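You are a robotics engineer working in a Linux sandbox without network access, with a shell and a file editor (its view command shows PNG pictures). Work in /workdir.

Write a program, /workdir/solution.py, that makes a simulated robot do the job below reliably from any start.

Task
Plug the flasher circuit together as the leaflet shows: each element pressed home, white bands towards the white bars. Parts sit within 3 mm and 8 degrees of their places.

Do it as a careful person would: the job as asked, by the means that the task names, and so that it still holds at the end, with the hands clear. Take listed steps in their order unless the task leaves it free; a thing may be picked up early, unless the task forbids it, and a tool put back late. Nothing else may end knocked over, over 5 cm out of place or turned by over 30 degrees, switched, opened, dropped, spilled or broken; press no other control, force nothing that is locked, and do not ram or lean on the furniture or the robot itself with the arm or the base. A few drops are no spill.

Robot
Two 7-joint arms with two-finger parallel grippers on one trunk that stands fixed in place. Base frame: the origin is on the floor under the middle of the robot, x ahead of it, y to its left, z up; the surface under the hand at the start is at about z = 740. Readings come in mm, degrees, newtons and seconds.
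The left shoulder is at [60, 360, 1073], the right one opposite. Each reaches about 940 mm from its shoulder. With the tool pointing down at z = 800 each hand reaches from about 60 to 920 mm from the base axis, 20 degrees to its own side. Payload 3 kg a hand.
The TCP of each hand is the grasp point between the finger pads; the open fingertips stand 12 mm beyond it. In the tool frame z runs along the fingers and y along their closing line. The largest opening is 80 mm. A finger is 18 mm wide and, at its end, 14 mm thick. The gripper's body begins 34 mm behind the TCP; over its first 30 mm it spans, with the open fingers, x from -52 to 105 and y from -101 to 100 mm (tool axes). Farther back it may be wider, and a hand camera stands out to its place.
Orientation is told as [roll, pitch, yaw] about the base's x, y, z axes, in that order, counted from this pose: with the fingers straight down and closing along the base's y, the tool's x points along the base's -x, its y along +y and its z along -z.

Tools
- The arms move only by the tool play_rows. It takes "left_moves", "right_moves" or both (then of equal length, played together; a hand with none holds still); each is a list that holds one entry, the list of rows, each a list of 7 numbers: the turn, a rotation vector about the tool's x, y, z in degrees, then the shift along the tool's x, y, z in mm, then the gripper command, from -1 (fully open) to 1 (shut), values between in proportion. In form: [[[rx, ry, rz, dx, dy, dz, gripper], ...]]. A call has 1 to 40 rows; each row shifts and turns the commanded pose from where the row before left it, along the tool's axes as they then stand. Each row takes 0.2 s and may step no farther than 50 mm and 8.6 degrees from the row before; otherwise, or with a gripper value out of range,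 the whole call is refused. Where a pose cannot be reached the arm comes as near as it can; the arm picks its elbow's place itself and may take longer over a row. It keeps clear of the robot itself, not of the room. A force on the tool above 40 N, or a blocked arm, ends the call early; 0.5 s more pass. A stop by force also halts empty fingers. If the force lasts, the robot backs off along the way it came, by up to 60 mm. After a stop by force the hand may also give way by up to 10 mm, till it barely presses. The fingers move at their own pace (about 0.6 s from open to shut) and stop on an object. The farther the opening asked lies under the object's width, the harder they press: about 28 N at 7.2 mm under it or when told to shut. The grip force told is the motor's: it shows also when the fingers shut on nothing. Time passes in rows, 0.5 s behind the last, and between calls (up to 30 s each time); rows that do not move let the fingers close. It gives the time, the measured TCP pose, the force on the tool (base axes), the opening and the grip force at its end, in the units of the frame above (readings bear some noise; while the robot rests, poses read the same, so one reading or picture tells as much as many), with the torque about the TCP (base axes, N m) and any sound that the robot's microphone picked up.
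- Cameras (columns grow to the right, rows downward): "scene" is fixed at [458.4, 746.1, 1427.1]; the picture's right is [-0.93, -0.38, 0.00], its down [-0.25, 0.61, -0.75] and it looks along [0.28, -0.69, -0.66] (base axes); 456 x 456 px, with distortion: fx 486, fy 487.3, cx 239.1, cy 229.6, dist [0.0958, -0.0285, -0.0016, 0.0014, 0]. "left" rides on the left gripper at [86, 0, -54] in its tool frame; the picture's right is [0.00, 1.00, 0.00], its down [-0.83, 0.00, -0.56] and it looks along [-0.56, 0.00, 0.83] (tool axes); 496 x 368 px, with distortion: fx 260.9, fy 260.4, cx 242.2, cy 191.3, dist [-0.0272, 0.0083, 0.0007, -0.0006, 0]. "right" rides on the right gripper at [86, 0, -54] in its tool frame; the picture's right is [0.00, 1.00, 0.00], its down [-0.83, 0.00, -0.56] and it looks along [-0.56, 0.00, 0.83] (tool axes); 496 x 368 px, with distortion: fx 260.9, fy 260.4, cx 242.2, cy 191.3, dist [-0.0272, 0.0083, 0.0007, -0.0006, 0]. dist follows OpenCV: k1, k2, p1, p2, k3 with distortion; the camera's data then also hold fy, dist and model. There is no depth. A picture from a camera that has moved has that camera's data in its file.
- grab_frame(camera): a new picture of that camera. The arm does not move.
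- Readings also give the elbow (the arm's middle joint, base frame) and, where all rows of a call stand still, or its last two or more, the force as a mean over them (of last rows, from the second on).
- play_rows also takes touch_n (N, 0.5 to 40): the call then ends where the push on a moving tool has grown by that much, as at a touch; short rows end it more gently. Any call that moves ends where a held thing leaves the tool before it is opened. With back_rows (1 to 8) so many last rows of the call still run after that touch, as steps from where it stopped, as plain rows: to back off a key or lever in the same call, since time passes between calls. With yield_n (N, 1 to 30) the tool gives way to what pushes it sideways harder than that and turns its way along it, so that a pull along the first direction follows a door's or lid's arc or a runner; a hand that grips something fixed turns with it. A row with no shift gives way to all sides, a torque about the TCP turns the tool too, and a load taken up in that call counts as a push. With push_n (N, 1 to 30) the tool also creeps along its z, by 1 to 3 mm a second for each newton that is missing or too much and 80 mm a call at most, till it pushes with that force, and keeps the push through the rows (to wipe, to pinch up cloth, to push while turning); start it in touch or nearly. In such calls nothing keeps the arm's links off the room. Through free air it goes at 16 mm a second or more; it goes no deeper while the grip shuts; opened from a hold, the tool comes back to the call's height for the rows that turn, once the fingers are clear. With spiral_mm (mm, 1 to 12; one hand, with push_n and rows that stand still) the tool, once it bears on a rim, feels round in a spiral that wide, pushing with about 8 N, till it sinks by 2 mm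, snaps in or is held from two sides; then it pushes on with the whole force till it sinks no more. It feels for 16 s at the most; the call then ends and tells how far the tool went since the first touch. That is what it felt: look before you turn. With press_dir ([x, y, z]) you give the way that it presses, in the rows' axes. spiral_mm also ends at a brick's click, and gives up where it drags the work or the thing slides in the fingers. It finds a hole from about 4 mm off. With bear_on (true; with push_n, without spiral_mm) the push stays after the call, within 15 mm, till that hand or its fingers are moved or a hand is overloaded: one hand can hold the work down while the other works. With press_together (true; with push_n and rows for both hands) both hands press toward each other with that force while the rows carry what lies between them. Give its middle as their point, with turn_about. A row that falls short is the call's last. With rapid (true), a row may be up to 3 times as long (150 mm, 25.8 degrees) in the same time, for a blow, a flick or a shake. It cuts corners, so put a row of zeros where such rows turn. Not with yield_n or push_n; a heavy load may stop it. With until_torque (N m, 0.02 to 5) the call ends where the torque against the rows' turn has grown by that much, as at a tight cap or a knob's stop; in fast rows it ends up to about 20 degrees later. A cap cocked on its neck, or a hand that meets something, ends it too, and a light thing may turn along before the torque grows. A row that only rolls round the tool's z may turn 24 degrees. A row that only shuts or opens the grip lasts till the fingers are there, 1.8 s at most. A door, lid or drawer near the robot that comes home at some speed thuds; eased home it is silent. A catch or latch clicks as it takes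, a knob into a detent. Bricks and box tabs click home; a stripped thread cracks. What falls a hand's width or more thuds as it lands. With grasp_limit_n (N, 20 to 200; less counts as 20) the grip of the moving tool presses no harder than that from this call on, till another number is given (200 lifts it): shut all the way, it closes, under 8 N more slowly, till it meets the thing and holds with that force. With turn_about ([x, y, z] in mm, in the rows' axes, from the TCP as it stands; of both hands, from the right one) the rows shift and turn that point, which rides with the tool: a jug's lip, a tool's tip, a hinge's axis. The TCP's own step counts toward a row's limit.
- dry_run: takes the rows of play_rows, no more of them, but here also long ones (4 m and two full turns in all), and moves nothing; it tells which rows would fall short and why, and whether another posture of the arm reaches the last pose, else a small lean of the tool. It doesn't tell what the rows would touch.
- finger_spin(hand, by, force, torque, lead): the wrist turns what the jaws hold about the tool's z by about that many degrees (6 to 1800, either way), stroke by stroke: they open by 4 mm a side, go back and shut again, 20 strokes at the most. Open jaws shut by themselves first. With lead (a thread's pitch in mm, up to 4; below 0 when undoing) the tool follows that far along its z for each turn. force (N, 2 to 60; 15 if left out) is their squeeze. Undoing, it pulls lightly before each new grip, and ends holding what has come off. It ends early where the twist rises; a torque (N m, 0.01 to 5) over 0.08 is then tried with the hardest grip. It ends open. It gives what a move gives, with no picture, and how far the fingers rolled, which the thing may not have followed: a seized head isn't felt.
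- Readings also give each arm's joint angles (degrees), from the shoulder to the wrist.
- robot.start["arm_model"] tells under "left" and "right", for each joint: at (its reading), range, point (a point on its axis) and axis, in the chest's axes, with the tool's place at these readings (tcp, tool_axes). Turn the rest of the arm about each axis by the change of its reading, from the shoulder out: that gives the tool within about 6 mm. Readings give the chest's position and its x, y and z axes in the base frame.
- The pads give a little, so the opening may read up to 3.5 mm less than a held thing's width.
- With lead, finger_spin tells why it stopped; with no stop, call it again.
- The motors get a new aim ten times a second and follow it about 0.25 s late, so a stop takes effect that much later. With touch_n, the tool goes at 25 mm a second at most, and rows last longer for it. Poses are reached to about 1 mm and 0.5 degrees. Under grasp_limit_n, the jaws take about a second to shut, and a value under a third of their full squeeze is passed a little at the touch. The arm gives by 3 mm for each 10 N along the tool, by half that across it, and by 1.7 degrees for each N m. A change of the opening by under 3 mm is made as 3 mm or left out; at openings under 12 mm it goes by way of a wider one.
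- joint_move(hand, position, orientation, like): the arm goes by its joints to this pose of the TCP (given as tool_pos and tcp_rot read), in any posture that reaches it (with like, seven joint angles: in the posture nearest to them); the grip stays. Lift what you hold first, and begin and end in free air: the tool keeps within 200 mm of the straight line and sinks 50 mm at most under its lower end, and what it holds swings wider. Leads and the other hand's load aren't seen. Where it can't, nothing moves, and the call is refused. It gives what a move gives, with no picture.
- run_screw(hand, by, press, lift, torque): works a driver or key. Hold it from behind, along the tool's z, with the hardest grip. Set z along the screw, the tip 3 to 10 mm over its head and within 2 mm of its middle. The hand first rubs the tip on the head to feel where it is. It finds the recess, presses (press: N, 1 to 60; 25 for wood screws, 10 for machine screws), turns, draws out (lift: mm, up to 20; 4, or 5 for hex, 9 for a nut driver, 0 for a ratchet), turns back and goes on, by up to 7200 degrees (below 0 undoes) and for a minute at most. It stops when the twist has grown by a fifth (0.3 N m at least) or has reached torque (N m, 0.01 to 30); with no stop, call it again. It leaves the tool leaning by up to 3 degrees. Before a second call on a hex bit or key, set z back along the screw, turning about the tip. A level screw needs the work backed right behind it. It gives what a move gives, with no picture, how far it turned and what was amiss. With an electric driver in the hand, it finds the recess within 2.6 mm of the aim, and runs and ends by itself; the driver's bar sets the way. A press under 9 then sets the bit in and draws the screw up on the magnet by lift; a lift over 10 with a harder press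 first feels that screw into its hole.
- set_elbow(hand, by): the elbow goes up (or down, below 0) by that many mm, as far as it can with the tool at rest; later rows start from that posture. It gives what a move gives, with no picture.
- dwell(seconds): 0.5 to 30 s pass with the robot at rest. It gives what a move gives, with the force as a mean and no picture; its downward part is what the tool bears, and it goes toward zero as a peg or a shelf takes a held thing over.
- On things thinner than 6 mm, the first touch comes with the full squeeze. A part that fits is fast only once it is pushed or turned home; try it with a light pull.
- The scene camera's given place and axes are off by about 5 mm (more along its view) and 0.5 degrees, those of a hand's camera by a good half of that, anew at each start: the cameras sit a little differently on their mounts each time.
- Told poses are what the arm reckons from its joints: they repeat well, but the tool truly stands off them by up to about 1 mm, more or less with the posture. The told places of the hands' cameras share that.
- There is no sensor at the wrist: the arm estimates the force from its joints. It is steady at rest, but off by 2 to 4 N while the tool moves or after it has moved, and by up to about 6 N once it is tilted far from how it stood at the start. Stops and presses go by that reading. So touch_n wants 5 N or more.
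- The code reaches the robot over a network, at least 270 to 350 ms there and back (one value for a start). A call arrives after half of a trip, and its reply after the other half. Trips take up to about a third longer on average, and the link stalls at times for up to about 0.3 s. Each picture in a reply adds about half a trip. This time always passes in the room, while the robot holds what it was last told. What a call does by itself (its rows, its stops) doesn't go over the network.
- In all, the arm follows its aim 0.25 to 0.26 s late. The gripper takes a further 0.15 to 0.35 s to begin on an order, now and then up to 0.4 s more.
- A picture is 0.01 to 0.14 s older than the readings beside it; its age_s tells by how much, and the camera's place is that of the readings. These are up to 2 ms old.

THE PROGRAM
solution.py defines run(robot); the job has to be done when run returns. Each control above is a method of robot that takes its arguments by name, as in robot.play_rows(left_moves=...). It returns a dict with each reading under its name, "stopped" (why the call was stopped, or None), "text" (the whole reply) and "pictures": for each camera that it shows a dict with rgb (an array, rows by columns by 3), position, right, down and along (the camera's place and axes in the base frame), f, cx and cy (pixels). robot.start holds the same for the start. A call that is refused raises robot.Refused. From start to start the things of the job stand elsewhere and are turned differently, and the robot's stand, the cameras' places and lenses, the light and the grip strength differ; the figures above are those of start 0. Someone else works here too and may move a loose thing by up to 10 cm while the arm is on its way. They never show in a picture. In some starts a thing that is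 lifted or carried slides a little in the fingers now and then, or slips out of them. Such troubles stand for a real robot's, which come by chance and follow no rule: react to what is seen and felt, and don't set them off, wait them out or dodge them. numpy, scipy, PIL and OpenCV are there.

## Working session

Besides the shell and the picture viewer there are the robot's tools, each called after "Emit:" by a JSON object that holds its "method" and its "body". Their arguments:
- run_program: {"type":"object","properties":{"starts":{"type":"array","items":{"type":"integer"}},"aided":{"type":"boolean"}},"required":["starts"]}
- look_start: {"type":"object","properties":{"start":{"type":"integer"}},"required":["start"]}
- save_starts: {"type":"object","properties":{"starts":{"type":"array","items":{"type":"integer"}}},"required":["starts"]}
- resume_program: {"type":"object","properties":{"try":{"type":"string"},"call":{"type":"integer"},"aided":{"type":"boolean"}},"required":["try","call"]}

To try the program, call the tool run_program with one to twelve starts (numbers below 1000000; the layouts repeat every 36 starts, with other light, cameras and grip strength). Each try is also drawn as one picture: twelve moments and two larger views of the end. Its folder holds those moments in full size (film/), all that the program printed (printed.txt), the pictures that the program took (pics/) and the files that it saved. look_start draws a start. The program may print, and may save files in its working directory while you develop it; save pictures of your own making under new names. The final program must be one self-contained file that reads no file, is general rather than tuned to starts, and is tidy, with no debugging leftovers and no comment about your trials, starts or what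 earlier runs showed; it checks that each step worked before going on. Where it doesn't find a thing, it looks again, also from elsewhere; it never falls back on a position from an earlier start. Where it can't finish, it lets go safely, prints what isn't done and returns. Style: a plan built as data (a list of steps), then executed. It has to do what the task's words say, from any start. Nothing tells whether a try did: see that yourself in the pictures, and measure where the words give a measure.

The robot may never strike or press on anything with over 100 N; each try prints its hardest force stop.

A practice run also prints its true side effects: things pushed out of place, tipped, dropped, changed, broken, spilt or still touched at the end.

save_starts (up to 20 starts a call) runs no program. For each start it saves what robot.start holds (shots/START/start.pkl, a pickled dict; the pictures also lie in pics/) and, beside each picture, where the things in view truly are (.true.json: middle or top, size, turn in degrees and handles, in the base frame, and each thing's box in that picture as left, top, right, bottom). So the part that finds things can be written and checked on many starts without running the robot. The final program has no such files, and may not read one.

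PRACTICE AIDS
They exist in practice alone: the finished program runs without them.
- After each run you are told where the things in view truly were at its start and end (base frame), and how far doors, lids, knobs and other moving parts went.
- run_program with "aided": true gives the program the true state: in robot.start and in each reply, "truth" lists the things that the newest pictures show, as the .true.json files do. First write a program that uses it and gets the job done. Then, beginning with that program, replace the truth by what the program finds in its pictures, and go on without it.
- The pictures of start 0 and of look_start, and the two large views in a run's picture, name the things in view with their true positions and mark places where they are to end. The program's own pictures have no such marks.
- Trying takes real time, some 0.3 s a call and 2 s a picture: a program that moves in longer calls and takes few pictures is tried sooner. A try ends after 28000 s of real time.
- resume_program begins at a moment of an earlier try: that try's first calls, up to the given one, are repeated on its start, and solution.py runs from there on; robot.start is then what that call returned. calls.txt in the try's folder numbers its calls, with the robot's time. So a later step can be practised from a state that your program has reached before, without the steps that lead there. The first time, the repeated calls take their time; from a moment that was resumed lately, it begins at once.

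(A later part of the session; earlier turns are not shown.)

```bash
cd /workdir; for s in 9 10 29; do echo == $s; sed -n '/slide it/,$p' runs/028_start$s/log.txt | cut -c1-700; done
```

```text
== 9
  134.3   capacitor: slide it off its rail
  138.0       shut left 0.0
  148.3       shut right 0.0
  156.7       play right stopped: stopped in row 3 (right hand): the force on the tool changed by as much as was asked; the commanded pose now lies on the row's line, as far along as the tool got heard None [-1.9 -2.   0.6] [-115.5  163.9   -8.8]
  158.6       press 25 None heard None | None | z 760.8 [-8.8 -9.5 24.8]
  176.2       play left stopped: stopped in row 39 (left hand): the force on the tool changed by as much as was asked; the commanded pose now lies on the row's line, as far along as the tool got heard None [-4.5  2.1  2.3] [ 49.5 274.2   6.8]
  176.2       shove at [ 49.5 274.2   6.8] [-4.5  2.1  2.3] [-4.3 -7.4 24.6]
  187.2       play left stopped: stopped in row 6 (left hand): the force on the tool changed by as much as was asked; the commanded pose now lies on the row's line, as far along as the tool got heard None [-4.4  2.2  2.3] [ 52.3 274.9   6.1]
  187.2       shove at [ 52.3 274.9   6.1] [-4.4  2.2  2.3] [-4.7 -7.5 25.1]
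  200.3       play left stopped: stopped in row 16 (left hand): the force on the tool changed by as much as was asked; the commanded pose now lies on the row's line, as far along as the tool got heard None [-7.8  2.   4.4] [ 56.  273.4   4. ]
  200.3       shove at [ 56.  273.4   4. ] [-7.8  2.   4.4] [-2.8 -5.5 23.8]
  209.0       play left stopped: stopped in row 39 (left hand): the force on the tool changed by as much as was asked; the commanded pose now lies on the row's line, as far along as the tool got heard None [-5.5  3.   4.2] [ 58.  272.9   4.2]
  209.0       shove at [ 58.  272.9   4.2] [-5.5  3.   4.2] [-1.9 -4.7 24.1]
  215.8       play left stopped: stopped in row 29 (left hand): the force on the tool changed by as much as was asked; the commanded pose now lies on the row's line, as far along as the tool got heard None [-3.7  1.3 -0.1] [ 59.2 273.5   3.6]
  215.8       shove at [ 59.2 273.5   3.6] [-3.7  1.3 -0.1] [-1.5 -4.5 23.5]
  223.0       play left stopped: stopped in row 31 (left hand): the force on the tool changed by as much as was asked; the commanded pose now lies on the row's line, as far along as the tool got heard None [-3.1  1.  -1. ] [ 60.6 273.1   3.4]
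  223.0       shove at [ 60.6 273.1   3.4] [-3.1  1.  -1. ] [-4.9 -7.5 28.3]
  230.7       play left stopped: stopped in row 34 (left hand): the force on the tool changed by as much as was asked; the commanded pose now lies on the row's line, as far along as the tool got heard None [-2.6  1.1  1.2] [ 62.1 273.6   4.2]
  230.7       shove at [ 62.1 273.6   4.2] [-2.6  1.1  1.2] [-2.5 -5.4 25.7]
  247.5       play left stopped: stopped in row 35 (left hand): the force on the tool changed by as much as was asked; the commanded pose now lies on the row's line, as far along as the tool got heard None [-6.9 -0.8  1.2] [ 67.9 272.9   3.4]
  247.5       shove at [ 67.9 272.9   3.4] [-6.9 -0.8  1.2] [ 1.2 -3.3 24.5]
  256.2       play left stopped: stopped in row 39 (left hand): the force on the tool changed by as much as was asked; the commanded pose now lies on the row's line, as far along as the tool got heard None [-3.4 -0.3 -3.2] [ 70.2 273.6   3.5]
  256.2       shove at [ 70.2 273.6   3.5] [-3.4 -0.3 -3.2] [ 1.  -3.2 25.2]
  262.9       play left stopped: stopped in row 29 (left hand): the force on the tool changed by as much as was asked; the commanded pose now lies on the row's line, as far along as the tool got heard None [-4.   2.2 -1.6] [ 71.2 274.1   3.4]
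  262.9       shove at [ 71.2 274.1   3.4] [-4.   2.2 -1.6] [ 0.8 -3.4 25.6]
  278.3       play left stopped: stopped in row 28 (left hand): the force on the tool changed by as much as was asked; the commanded pose now lies on the row's line, as far along as the tool got heard None [-4.4 -0.8  1.7] [ 76.5 273.    3.5]
  278.3       shove at [ 76.5 273.    3.5] [-4.4 -0.8  1.7] [ 2.7 -2.5 26.3]
  287.1       play left stopped: stopped in row 40 (left hand): the force on the tool changed by as much as was asked; the commanded pose now lies on the row's line, as far along as the tool got heard None [-3.9  2.1  0.4] [ 78.6 273.3   3.4]
  287.1       shove at [ 78.6 273.3   3.4] [-3.9  2.1  0.4] [ 2.8 -1.8 26.1]
  384.7 board [653.9 -74.2 770.2] -0.6 {'left': array([-0.2, -0.2, -0.2]), 'right': array([0.2, 0.2, 0.1])}
  384.7     search 16 -> [('red l', [-192.0, -313.0, -20.0], 1.31, 0.45), ('green', [-25.0, 200.0, -1.0], 1.44, 0.57), ('diode', [-57.0, -354.0, -21.0], 1.09, 0.32), ('suppl', [-28.0, 262.0, 0.0], 1.16, 0.52), ('trans', [141.0, -92.0, -15.0], 1.12, 0.55), ('trans', [139.0, -323.0, -15.0], 0.84, 0.28), ('orang', [132.0, 152.0, -15.0], 0.99, 0.45), ('orang', [-13.0, -242.0, -15.0], 0.92, 0.58), ('capac', [93.0, 275.0, -1.0], 1.11, 0.22), ('capac', [105.0, -168.0, -15.0], 1.02, 0.26), ('yello', [-135.0, 92.0, -15.0], 1.3, 0.74), ('yello', [29.0, -163.0, -15.0], 1.26, 0.55), ('key', [-145.0, 195.0, -15.0], 1.08, 0.55), ('fuse', [-24.0, -199.0, -0.0], 0.69, 0.25), ('link', [26.0, 310.0, -18.0], 1
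  384.7     examine
  412.5       fit fuse v[61, 62, 63] [ -24.  -199.8   -0.2] s0.60 m0.33
  412.5     examine
  429.4       fit link v[64, 65, 66] [-220.3 -137.2  -24.2] s0.65 m0.80
  429.4     comb
  429.4   capacitor: slide it off its rail
  432.3       shut left 0.0
  443.3       shut right 0.0
  449.6       play right stopped: stopped in row 3 (right hand): the force on the tool changed by as much as was asked; the commanded pose now lies on the row's line, as far along as the tool got heard None [-2.  -0.8  1.5] [-101.4  162.9   -6.6]
  451.5       press 25 None heard None | None | z 763.2 [-7.4 -7.4 25.1]
  469.5       play left stopped: stopped in row 40 (left hand): the force on the tool changed by as much as was asked; the commanded pose now lies on the row's line, as far along as the tool got heard None [-4.   0.9  0.8] [ 77.3 274.    3.5]
  469.5       shove at [ 77.3 274.    3.5] [-4.   0.9  0.8] [-5.2 -5.8 24.3]
  478.3       play left stopped: stopped in row 40 (left hand): the force on the tool changed by as much as was asked; the commanded pose now lies on the row's line, as far along as the tool got heard None [-2.2  2.4 -0.8] [ 79.  273.6   4.1]
  478.3       shove at [ 79.  273.6   4.1] [-2.2  2.4 -0.8] [-3.8 -5.3 25.2]
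  487.7       play left stopped: stopped in row 40 (left hand): the force on the tool changed by as much as was asked; the commanded pose now lies on the row's line, as far along as the tool got heard None [-3.5 -0.2 -0.2] [ 81.1 273.3   3.7]
  487.7       shove at [ 81.1 273.3   3.7] [-3.5 -0.2 -0.2] [-3.1 -4.9 25.1]
  502.6       play left stopped: stopped in row 25 (left hand): the force on the tool changed by as much as was asked; the commanded pose now lies on the row's line, as far along as the tool got heard None [-6.4  0.4  1.3] [ 86.3 271.    3.4]
  502.6       shove at [ 86.3 271.    3.4] [-6.4  0.4  1.3] [-1.7 -3.8 24.4]
  509.2       play left stopped: stopped in row 29 (left hand): the force on the tool changed by as much as was asked; the commanded pose now lies on the row's line, as far along as the tool got heard None [-2.9  0.7  0.5] [ 87.7 270.4   3.1]
  509.2       shove at [ 87.7 270.4   3.1] [-2.9  0.7  0.5] [-1.9 -3.6 25.3]
  517.9       play left stopped: stopped in row 38 (left hand): the force on the tool changed by as much as was asked; the commanded pose now lies on the row's line, as far along as the tool got heard None [-9.5  3.6  5. ] [ 89.6 271.    2.9]
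  517.9       shove at [ 89.6 271.    2.9] [-9.5  3.6  5. ] [-0.7 -4.2 24. ]
  525.1       play left stopped: stopped in row 32 (left hand): the force on the tool changed by as much as was asked; the commanded pose now lies on the row's line, as far along as the tool got heard None [-6.2  1.1  2.6] [ 91.1 272.3   2.8]
  525.1       shove at [ 91.1 272.3   2.8] [-6.2  1.1  2.6] [ 0.2 -5.  25.9]
  533.0       play left stopped: stopped in row 35 (left hand): the force on the tool changed by as much as was asked; the commanded pose now lies on the row's line, as far along as the tool got heard None [-4.1  2.6  2.6] [ 92.9 273.2   2.6]
  533.0       shove at [ 92.9 273.2   2.6] [-4.1  2.6  2.6] [ 0.2 -4.9 26.2]
  538.1       play left stopped: stopped in row 21 (left hand): the force on the tool changed by as much as was asked; the commanded pose now lies on the row's line, as far along as the tool got heard None [-10.5  -0.1   4.8] [ 93.5 272.1   2.8]
  538.1       shove at [ 93.5 272.1   2.8] [-10.5  -0.1   4.8] [ 1.1 -4.1 25.2]
  546.8       play left stopped: stopped in row 39 (left hand): the force on the tool changed by as much as was asked; the commanded pose now lies on the row's line, as far along as the tool got heard None [-6.2  3.7  1.5] [ 95.5 272.3   2.8]
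  546.8       shove at [ 95.5 272.3   2.8] [-6.2  3.7  1.5] [ 2.1 -3.1 25. ]
  553.3       play left stopped: stopped in row 28 (left hand): the force on the tool changed by as much as was asked; the commanded pose now lies on the row's line, as far along as the tool got heard None [-7.8  1.4  1.3] [ 96.6 271.7   2.7]
  553.3       shove at [ 96.6 271.7   2.7] [-7.8  1.4  1.3] [ 1.8 -2.5 25. ]
  560.1       play left stopped: stopped in row 29 (left hand): the force on the tool changed by as much as was asked; the commanded pose now lies on the row's line, as far along as the tool got heard None [-10.9   6.2   6.4] [ 98.  271.2   2.8]
  560.1       shove at [ 98.  271.2   2.8] [-10.9   6.2   6.4] [ 2.5 -1.7 24.6]
  654.3 board [657.1 -73.4 770. ] -0.98 {'left': array([-0.3, -0.2, -0.1]), 'right': array([0.3, 0.2, 0.1])}
  654.3     search 16 -> [('red l', [-193.0, -316.0, -21.0], 1.37, 0.49), ('green', [-25.0, 200.0, -0.0], 1.47, 0.62), ('diode', [-57.0, -355.0, -21.0], 1.07, 0.42), ('suppl', [-28.0, 262.0, 0.0], 1.15, 0.54), ('trans', [142.0, -92.0, -15.0], 1.15, 0.57), ('trans', [139.0, -323.0, -15.0], 0.91, 0.25), ('orang', [133.0, 152.0, -15.0], 0.98, 0.47), ('orang', [-13.0, -241.0, -15.0], 0.89, 0.49), ('capac', [113.0, 275.0, -1.0], 1.11, 0.22), ('capac', [105.0, -168.0, -15.0], 1.02, 0.19), ('yello', [29.0, -163.0, -15.0], 1.29, 0.61), ('yello', [-135.0, 92.0, -15.0], 1.28, 0.74), ('key', [-145.0, 196.0, -15.0], 1.09, 0.55), ('fuse', [-24.0, -199.0, -0.0], 0.66, 0.29), ('link', [26.0, 310.0, -18.0],
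  654.3     examine
  680.1       fit fuse v[93, 94, 95] [ -24.  -199.6   -0.5] s0.81 m0.41
  680.1     examine
  696.8       fit link v[96, 97, 98] [-222.6 -139.6  -24.2] s0.63 m0.65
  696.8     comb
  696.8   capacitor: slide it off its rail
  700.1       shut left 0.0
  711.5       shut right 0.0
  718.9       play right stopped: stopped in row 3 (right hand): the force on the tool changed by as much as was asked; the commanded pose now lies on the row's line, as far along as the tool got heard None [-1.  -0.7  3.7] [-143.1  234.3   -6.9]
  720.8       press 25 None heard None | None | z 762.7 [-5.8 -7.7 25.5]
  736.9       play left stopped: stopped in row 32 (left hand): the force on the tool changed by as much as was asked; the commanded pose now lies on the row's line, as far along as the tool got heard None [-5.3 -1.3  2. ] [ 96.4 274.7   6.1]
  736.9       shove at [ 96.4 274.7   6.1] [-5.3 -1.3  2. ] [-3.9 -5.8 24.8]
  748.3       play left stopped: stopped in row 8 (left hand): the force on the tool changed by as much as was asked; the commanded pose now lies on the row's line, as far along as the tool got heard None [-7.4  1.3  1.2] [ 99.8 275.2   6.4]
  748.3       shove at [ 99.8 275.2   6.4] [-7.4  1.3  1.2] [-2.6 -5.3 24.2]
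  759.8       play left stopped: stopped in row 9 (left hand): the force on the tool changed by as much as was asked; the commanded pose now lies on the row's line, as far along as the tool got heard None [-2.  -0.4 -0.6] [102.7 272.6   4.1]
  759.8       shove at [102.7 272.6   4.1] [-2.  -0.4 -0.6] [-2.1 -4.2 24. ]
  767.6       play left stopped: stopped in row 35 (left hand): the force on the tool changed by as much as was asked; the commanded pose now lies on the row's line, as far along as the tool got heard None [-3.5  1.4  1. ] [104.1 272.3   4.3]
  767.6       shove at [104.1 272.3   4.3] [-3.5  1.4  1. ] [-1.1 -3.1 25.2]
  775.6       play left stopped: stopped in row 35 (left hand): the force on the tool changed by as much as was asked; the commanded pose now lies on the row's line, as far along as the tool got heard None [-1.9  0.3 -1.3] [105.7 272.2   3.9]
  775.6       shove at [105.7 272.2   3.9] [-1.9  0.3 -1.3] [-1.7 -3.8 25.6]
  784.2       play left stopped: stopped in row 39 (left hand): the force on the tool changed by as much as was asked; the commanded pose now lies on the row's line, as far along as the tool got heard None [-1.7  1.4 -2.1] [107.7 272.6   4.2]
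  784.2       shove at [107.7 272.6   4.2] [-1.7  1.4 -2.1] [-0.5 -2.9 25. ]
  793.2       play left stopped: stopped in row 40 (left hand): the force on the tool changed by as much as was asked; the commanded pose now lies on the row's line, as far along as the tool got heard None [-3.8  0.1 -0.3] [110.1 272.9   3.9]
  793.2       shove at [110.1 272.9   3.9] [-3.8  0.1 -0.3] [ 0.1 -2.5 24.6]
  801.8       play left stopped: stopped in row 39 (left hand): the force on the tool changed by as much as was asked; the commanded pose now lies on the row's line, as far along as the tool got heard None [-1.4  1.7 -0.7] [112.1 272.2   3.6]
  801.8       shove at [112.1 272.2   3.6] [-1.4  1.7 -0.7] [ 0.  -1.7 24.7]
  810.3       play left stopped: stopped in row 38 (left hand): the force on the tool changed by as much as was asked; the commanded pose now lies on the row's line, as far along as the tool got heard None [-5.9  0.7  1.2] [114.1 273.3   3.9]
  810.3       shove at [114.1 273.3   3.9] [-5.9  0.7  1.2] [ 0.6 -1.4 24.1]
  819.1       play left stopped: stopped in row 39 (left hand): the force on the tool changed by as much as was asked; the commanded pose now lies on the row's line, as far along as the tool got heard None [-6.2  0.6  2. ] [116.1 272.6   4.1]
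  819.1       shove at [116.1 272.6   4.1] [-6.2  0.6  2. ] [ 1.3 -1.1 23.5]
  831.7       play left stopped: stopped in row 14 (left hand): the force on the tool changed by as much as was asked; the commanded pose now lies on the row's line, as far along as the tool got heard None [-3.8  1.1 -0.6] [119.9 271.9   3.2]
  831.7       shove at [119.9 271.9   3.2] [-3.8  1.1 -0.6] [ 1.4 -1.4 26. ]
  847.0       play left stopped: stopped in row 28 (left hand): the force on the tool passed its limit at 40 N (the readings are from after the stop); the commanded pose is now the measured one heard None [-6.   1.   1.5] [125.1 272.2   3.4]
  847.0       shove at [125.1 272.2   3.4] [-6.   1.   1.5] [-1.8 -1.1  5.6]
  940.9 board [660.7 -72.5 770. ] -1.42 {'left': array([-0.2, -0.3, -0.2]), 'right': array([0.2, 0.3, 0.2])}
  940.9     search 16 -> [('red l', [-194.0, -318.0, -21.0], 1.33, 0.47), ('green', [-25.0, 200.0, -1.0], 1.45, 0.56), ('diode', [-59.0, -356.0, -21.0], 1.03, 0.34), ('suppl', [-28.0, 262.0, -0.0], 1.16, 0.53), ('trans', [141.0, -92.0, -15.0], 1.15, 0.57), ('trans', [139.0, -323.0, -15.0], 0.91, 0.26), ('orang', [133.0, 152.0, -15.0], 0.97, 0.52), ('orang', [-13.0, -242.0, -15.0], 0.9, 0.49), ('capac', [105.0, -168.0, -15.0], 1.05, 0.29), ('capac', [140.0, 275.0, -1.0], 1.04, 0.03), ('yello', [-135.0, 92.0, -15.0], 1.3, 0.73), ('yello', [29.0, -163.0, -15.0], 1.24, 0.45), ('key', [-145.0, 196.0, -16.0], 1.13, 0.63), ('fuse', [-24.0, -199.0, -0.0], 0.7, 0.29), ('link', [26.0, 310.0, -18.0], 1
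< truncated lines 106-154 >
..., -15.0], 1.11, 0.27), ('key', [-131.0, -32.0, -15.0], 1.21, 0.6), ('fuse', [79.0, -200.0, -1.0], 0.78, 0.38), ('link', [150.0, 323.0, -18.0], 0.86, 
  414.2     examine
  439.7       fit transistor v[62, 63, 64] [ 184.  -322.1  -17.8] s1.07 m0.28
  439.7     comb
  439.7   fuse: slide it off its rail
  443.1       shut right 0.0
  452.6       shut left 0.0
  460.0       play left stopped: stopped in row 3 (left hand): the force on the tool changed by as much as was asked; the commanded pose now lies on the row's line, as far along as the tool got heard None [-0.9 -2.4  2. ] [-138.2 -157.8   -8.9]
  461.9       press 25 None heard None | None | z 761.0 [-8.3  4.  25.3]
  478.4       play right stopped: stopped in row 34 (right hand): the force on the tool changed by as much as was asked; the commanded pose now lies on the row's line, as far along as the tool got heard None [-1.8  0.9 -0.7] [  62.6 -199.3    6.2]
  478.4       shove at [  62.6 -199.3    6.2] [-1.8  0.9 -0.7] [-6.1  1.  24.6]
  491.6       play right stopped: stopped in row 16 (right hand): the force on the tool changed by as much as was asked; the commanded pose now lies on the row's line, as far along as the tool got heard None [-4.4 -0.2  2.1] [  66.  -199.4    3.4]
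  491.6       shove at [  66.  -199.4    3.4] [-4.4 -0.2  2.1] [-6.4  0.9 25.9]
  501.0       play right stopped: stopped in row 40 (right hand): the force on the tool changed by as much as was asked; the commanded pose now lies on the row's line, as far along as the tool got heard None [-6.   1.1  1.7] [  68.5 -197.6    3.4]
  501.0       shove at [  68.5 -197.6    3.4] [-6.   1.1  1.7] [-5.4  0.5 25.6]
  509.6       play right stopped: stopped in row 38 (right hand): the force on the tool changed by as much as was asked; the commanded pose now lies on the row's line, as far along as the tool got heard None [-8.5  5.1  9.1] [  70.1 -197.7    3.2]
  509.6       shove at [  70.1 -197.7    3.2] [-8.5  5.1  9.1] [-4.8  0.1 26.1]
  517.2       play right stopped: stopped in row 33 (right hand): the force on the tool changed by as much as was asked; the commanded pose now lies on the row's line, as far along as the tool got heard None [-3.1  1.1 -0.1] [  71.7 -198.3    3.5]
  517.2       shove at [  71.7 -198.3    3.5] [-3.1  1.1 -0.1] [-3.9 -0.9 25.3]
  541.0       play right stopped: stopped in row 26 (right hand): the force on the tool passed its limit at 41 N (the readings are from after the stop); the commanded pose is now the measured one heard None [-9.4  2.9  2.2] [  82.7 -198.5    3.4]
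  541.0       shove at [  82.7 -198.5    3.4] [-9.4  2.9  2.2] [-0.2 -0.9  4.2]
  554.1       play right stopped: stopped in row 16 (right hand): the force on the tool changed by as much as was asked; the commanded pose now lies on the row's line, as far along as the tool got heard None [-6.4 -0.2  1.7] [  87.2 -197.5    3.3]
  554.1       shove at [  87.2 -197.5    3.3] [-6.4 -0.2  1.7] [ 0.  -1.5  4.7]
  563.1       play right stopped: stopped in row 40 (right hand): the force on the tool changed by as much as was asked; the commanded pose now lies on the row's line, as far along as the tool got heard None [-3.4 -0.5  1.3] [  89.5 -198.1    2.8]
  563.1       shove at [  89.5 -198.1    2.8] [-3.4 -0.5  1.3] [ 0.  -1.8  4.8]
  570.7       play right stopped: stopped in row 34 (right hand): the force on the tool changed by as much as was asked; the commanded pose now lies on the row's line, as far along as the tool got heard None [-3.8 -0.6  1.1] [  90.9 -198.1    2.8]
  570.7       shove at [  90.9 -198.1    2.8] [-3.8 -0.6  1.1] [-0.6 -2.5  3. ]
  577.8       play right stopped: stopped in row 31 (right hand): the force on the tool changed by as much as was asked; the commanded pose now lies on the row's line, as far along as the tool got heard None [-4.3  0.4  3.5] [  92.4 -198.1    2.9]
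  577.8       shove at [  92.4 -198.1    2.9] [-4.3  0.4  3.5] [-0.6 -1.7  2.9]
  586.3       play right stopped: stopped in row 38 (right hand): the force on the tool changed by as much as was asked; the commanded pose now lies on the row's line, as far along as the tool got heard None [-3.8 -0.8  2.4] [  94.3 -197.7    2.7]
  586.3       shove at [  94.3 -197.7    2.7] [-3.8 -0.8  2.4] [-0.6 -2.7  2.5]
  594.4       play right stopped: stopped in row 36 (right hand): the force on the tool changed by as much as was asked; the commanded pose now lies on the row's line, as far along as the tool got heard None [-4.7  0.9  2.4] [  96.2 -198.3    2.6]
  594.4       shove at [  96.2 -198.3    2.6] [-4.7  0.9  2.4] [-0.7 -2.3  2.4]
  689.5 board [658.3 -26.2 770.1] 0.72 {'left': array([ 0.1,  0.2, -0.1]), 'right': array([-0.1, -0.2,  0.1])}
  689.5     search 16 -> [('red l', [-67.0, -166.0, -15.0], 1.17, 0.5), ('green', [49.0, 171.0, -15.0], 1.3, 0.45), ('diode', [3.0, -252.0, -15.0], 1.24, 0.53), ('suppl', [53.0, 235.0, -7.0], 1.23, 0.61), ('trans', [138.0, 144.0, -15.0], 1.11, 0.48), ('trans', [183.0, -322.0, -18.0], 0.75, 0.12), ('orang', [143.0, 194.0, -1.0], 1.0, 0.31), ('orang', [90.0, -331.0, -15.0], 0.96, 0.34), ('capac', [-217.0, 89.0, -21.0], 1.25, 0.45), ('capac', [-51.0, 237.0, -15.0], 1.23, 0.51), ('yello', [-168.0, 301.0, -18.0], 1.13, 0.41), ('yello', [143.0, -119.0, -15.0], 1.09, 0.26), ('key', [-131.0, -32.0, -15.0], 1.18, 0.58), ('fuse', [109.0, -200.0, -1.0], 0.72, 0.53), ('link', [150.0, 323.0, -18.0], 0.85
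  689.5     examine
  718.1       fit transistor v[91, 92, 93] [ 183.7 -322.3  -18.2] s1.12 m0.35
  718.1     examine
  735.6       fit fuse v[94, 95, 96] [ 108.7 -199.9   -0.8] s0.89 m0.19
  735.6     comb
  735.6   fuse: slide it off its rail
  738.8       shut right 0.0
  747.0       shut left 0.0
  756.1       press 25 None heard None | None | z 760.9 [-7.6  4.3 24.6]
  772.6       play right stopped: stopped in row 33 (right hand): the force on the tool changed by as much as was asked; the commanded pose now lies on the row's line, as far along as the tool got heard None [-0.4  0.9 -0.3] [  93.  -199.7    6.4]
  772.6       shove at [  93.  -199.7    6.4] [-0.4  0.9 -0.3] [-6.6  5.5 26.2]
  781.6       play right stopped: stopped in row 40 (right hand): the force on the tool changed by as much as was asked; the commanded pose now lies on the row's line, as far along as the tool got heard None [-3.7  0.1  0.7] [  95.2 -198.9    5.3]
  781.6       shove at [  95.2 -198.9    5.3] [-3.7  0.1  0.7] [-5.   3.2 24.7]
  794.2       play right stopped: stopped in row 14 (right hand): the force on the tool changed by as much as was asked; the commanded pose now lies on the row's line, as far along as the tool got heard None [-4.7  1.6  2. ] [  98.2 -197.7    3.2]
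  794.2       shove at [  98.2 -197.7    3.2] [-4.7  1.6  2. ] [-3.5  2.  24.6]
  810.4       play right stopped: stopped in row 32 (right hand): the force on the tool changed by as much as was asked; the commanded pose now lies on the row's line, as far along as the tool got heard None [-11.7   6.3   6.6] [ 104.  -196.6    3.1]
  810.4       shove at [ 104.  -196.6    3.1] [-11.7   6.3   6.6] [-1.9  2.1 25.4]
  819.9       play right stopped: stopped in row 40 (right hand): the force on the tool changed by as much as was asked; the commanded pose now lies on the row's line, as far along as the tool got heard None [-4.3  2.1  2.1] [ 106.5 -197.3    3.2]
  819.9       shove at [ 106.5 -197.3    3.2] [-4.3  2.1  2.1] [-1.3  1.3 25.4]
  828.1       play right stopped: stopped in row 36 (right hand): the force on the tool changed by as much as was asked; the commanded pose now lies on the row's line, as far along as the tool got heard None [-1.9  0.5  0.7] [ 108.4 -198.     2.6]
  828.1       shove at [ 108.4 -198.     2.6] [-1.9  0.5  0.7] [-1.   1.2 25.5]
  836.4       play right stopped: stopped in row 37 (right hand): the force on the tool changed by as much as was asked; the commanded pose now lies on the row's line, as far along as the tool got heard None [-3.6  0.9  0. ] [ 110.  -198.3    3. ]
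  836.4       shove at [ 110.  -198.3    3. ] [-3.6  0.9  0. ] [ 0.4  0.1 24.5]
  845.6       play right stopped: stopped in row 40 (right hand): the force on the tool changed by as much as was asked; the commanded pose now lies on the row's line, as far along as the tool got heard None [-4.5  0.2  1.3] [ 112.4 -198.6    2.8]
  845.6       shove at [ 112.4 -198.6    2.8] [-4.5  0.2  1.3] [ 0.5 -0.1 24.8]
  854.4       play right stopped: stopped in row 39 (right hand): the force on the tool changed by as much as was asked; the commanded pose now lies on the row's line, as far along as the tool got heard None [-6.   1.3  1. ] [ 114.1 -198.     2.6]
  854.4       shove at [ 114.1 -198.     2.6] [-6.   1.3  1. ] [ 0.1  0.8 26.2]
  867.5       play right stopped: stopped in row 17 (right hand): the force on the tool passed its limit at 40 N (the readings are from after the stop); the commanded pose is now the measured one heard None [-10.6  -0.5   3.3] [ 118.1 -197.1    2.7]
  867.5       shove at [ 118.1 -197.1    2.7] [-10.6  -0.5   3.3] [ 0.6 -3.   4.2]
  874.3       play right stopped: stopped in row 29 (right hand): the force on the tool changed by as much as was asked; the commanded pose now lies on the row's line, as far along as the tool got heard None [-5.   0.6 -1.5] [ 119.7 -197.8    2.6]
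  874.3       shove at [ 119.7 -197.8    2.6] [-5.   0.6 -1.5] [-0.6 -1.1  3. ]
  881.5       play right stopped: stopped in row 32 (right hand): the force on the tool passed its limit at 40 N (the readings are from after the stop); the commanded pose is now the measured one heard None [-4.8  1.4  1.4] [ 121.5 -197.3    2.6]
  881.5       shove at [ 121.5 -197.3    2.6] [-4.8  1.4  1.4] [-1.1 -1.4  2.8]
  978.9 board [662.2 -27.  769.8] 1.05 {'left': array([0.1, 0.3, 0.1]), 'right': array([-0.1, -0.3, -0. ])}
  978.9     search 16 -> [('red l', [-67.0, -166.0, -15.0], 1.16, 0.52), ('green', [49.0, 171.0, -15.0], 1.29, 0.44), ('diode', [3.0, -252.0, -15.0], 1.23, 0.5), ('suppl', [53.0, 235.0, -7.0], 1.23, 0.6), ('trans', [137.0, 145.0, -15.0], 1.09, 0.52), ('trans', [182.0, -324.0, -18.0], 0.79, 0.1), ('orang', [143.0, 194.0, -1.0], 1.02, 0.31), ('orang', [91.0, -331.0, -15.0], 0.98, 0.37), ('capac', [-51.0, 237.0, -15.0], 1.35, 0.55), ('capac', [-220.0, 91.0, -21.0], 1.24, 0.45), ('yello', [-169.0, 301.0, -18.0], 1.12, 0.41), ('yello', [143.0, -119.0, -15.0], 1.1, 0.34), ('key', [-131.0, -32.0, -15.0], 1.19, 0.62), ('fuse', [135.0, -200.0, -1.0], 0.65, 0.33), ('link', [150.0, 323.0, -18.0], 0.87,
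  978.9     examine
 1009.1       fit transistor v[123, 124, 125] [ 182.8 -323.1  -18.2] s1.06 m0.35
 1009.1     examine
 1025.0       fit fuse v[126, 127, 128] [ 134.6 -199.8   -0.6] s0.92 m0.03
 1025.0     comb
 1029.7 Not done: link at (80, -45), link at (-78, -45), yellow resistor at (48, 25), yellow resistor at (48, -115), orange resistor at (48, -22), orange resistor at (48, -68), capacitor at (-22, -10), capacitor at (-22, -80), transistor at (-54, 25), transistor at (-54, -115), red lamp at (2, 25), green lamp at (2, -115), key at (78, 70), fuse at (48, 112), supply at (-14, 112), diode at (-78, 70)
 1029.7 END wall 1822 cpu 82
== 29
  118.0   yellow resistor: slide it off its rail
  121.3       shut right 0.0
  134.0       shut left 0.0
  140.2       play left stopped: stopped in row 3 (left hand): the force on the tool changed by as much as was asked; the commanded pose now lies on the row's line, as far along as the tool got heard None [-0.2 -0.6  2.5] [-143.5 -123.2   -6.8]
  142.1       press 25 None heard None | None | z 762.8 [-7.2  7.3 25. ]
  156.1       play right stopped: stopped in row 22 (right hand): the force on the tool passed its limit at 40 N (the readings are from after the stop); the commanded pose is now the measured one heard None [-3.1  1.  -0.2] [  62.  -197.9    4.6]
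  156.1       shove at [  62.  -197.9    4.6] [-3.1  1.  -0.2] [-0.2  0.   5.2]
  158.8       play right stopped: stopped in row 10 (right hand): the force on the tool passed its limit at 40 N (the readings are from after the stop); the commanded pose is now the measured one heard None [ 0.2  0.3 -2.1] [  61.9 -198.7    4.4]
  158.8       shove at [  61.9 -198.7    4.4] [ 0.2  0.3 -2.1] [ 1.  -0.6  2.2]
  166.5       play right stopped: stopped in row 35 (right hand): the force on the tool passed its limit at 40 N (the readings are from after the stop); the commanded pose is now the measured one heard None [ 0.2  1.2 -2.2] [  64.3 -197.7    4.3]
  166.5       shove at [  64.3 -197.7    4.3] [ 0.2  1.2 -2.2] [ 0.7 -0.8  1.3]
  169.7       play right stopped: stopped in row 12 (right hand): the force on the tool passed its limit at 40 N (the readings are from after the stop); the commanded pose is now the measured one heard None [ 0.3  0.7 -2.6] [  64.3 -197.1    4.4]
  169.7       shove at [  64.3 -197.1    4.4] [ 0.3  0.7 -2.6] [ 0.6 -0.8  1.3]
  249.9       play right stopped: stopped in row 40 (right hand): the force on the tool passed its limit at 40 N (the readings are from after the stop); the commanded pose is now the measured one heard None [-7.7 -5.1  0.8] [ 122.1 -193.7   15.3]
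  249.9       shove at [ 122.1 -193.7   15.3] [-7.7 -5.1  0.8] [ 0.6 -3.3 -0.2]
  269.8       shove at [ 127.1 -201.1    6.2] [-23.6   7.3   0.8] [ 0.4 -3.   0. ]
  280.9       shove at [ 132.8 -200.3    5.8] [-30.7   3.2  -2.3] [-0.2 -2.7  0. ]
  281.9       shove at [ 133.3 -200.7    6. ] [-30.2   1.8  -2.2] [-0.1 -2.6  0. ]
  283.0       shove at [ 133.7 -200.9    6. ] [-26.8   1.7  -0.7] [-0.2 -2.5  0. ]
  284.0       shove at [ 134.2 -201.4    6.1] [-24.   -0.3  -2.6] [-0.1 -2.6  0.1]
  285.1       shove at [ 134.8 -201.3    6.4] [-22.9  -0.7  -3.2] [ 0.  -2.6  0. ]
  286.1       shove at [ 135.1 -201.4    6.9] [-20.4   2.3  -3.7] [-0.1 -2.7  0. ]
  376.7 Step free_the_rails failed: too few clear pictures of the board
  380.4 Not done: link at (80, -45), link at (-78, -45), yellow resistor at (48, 25), yellow resistor at (48, -115), orange resistor at (48, -22), orange resistor at (48, -68), capacitor at (-22, -10), capacitor at (-22, -80), transistor at (-54, 25), transistor at (-54, -115), red lamp at (2, 25), green lamp at (2, -115), key at (78, 70), fuse at (48, 112), supply at (-14, 112), diode at (-78, 70)
  380.4 END wall 624 cpu 24
```

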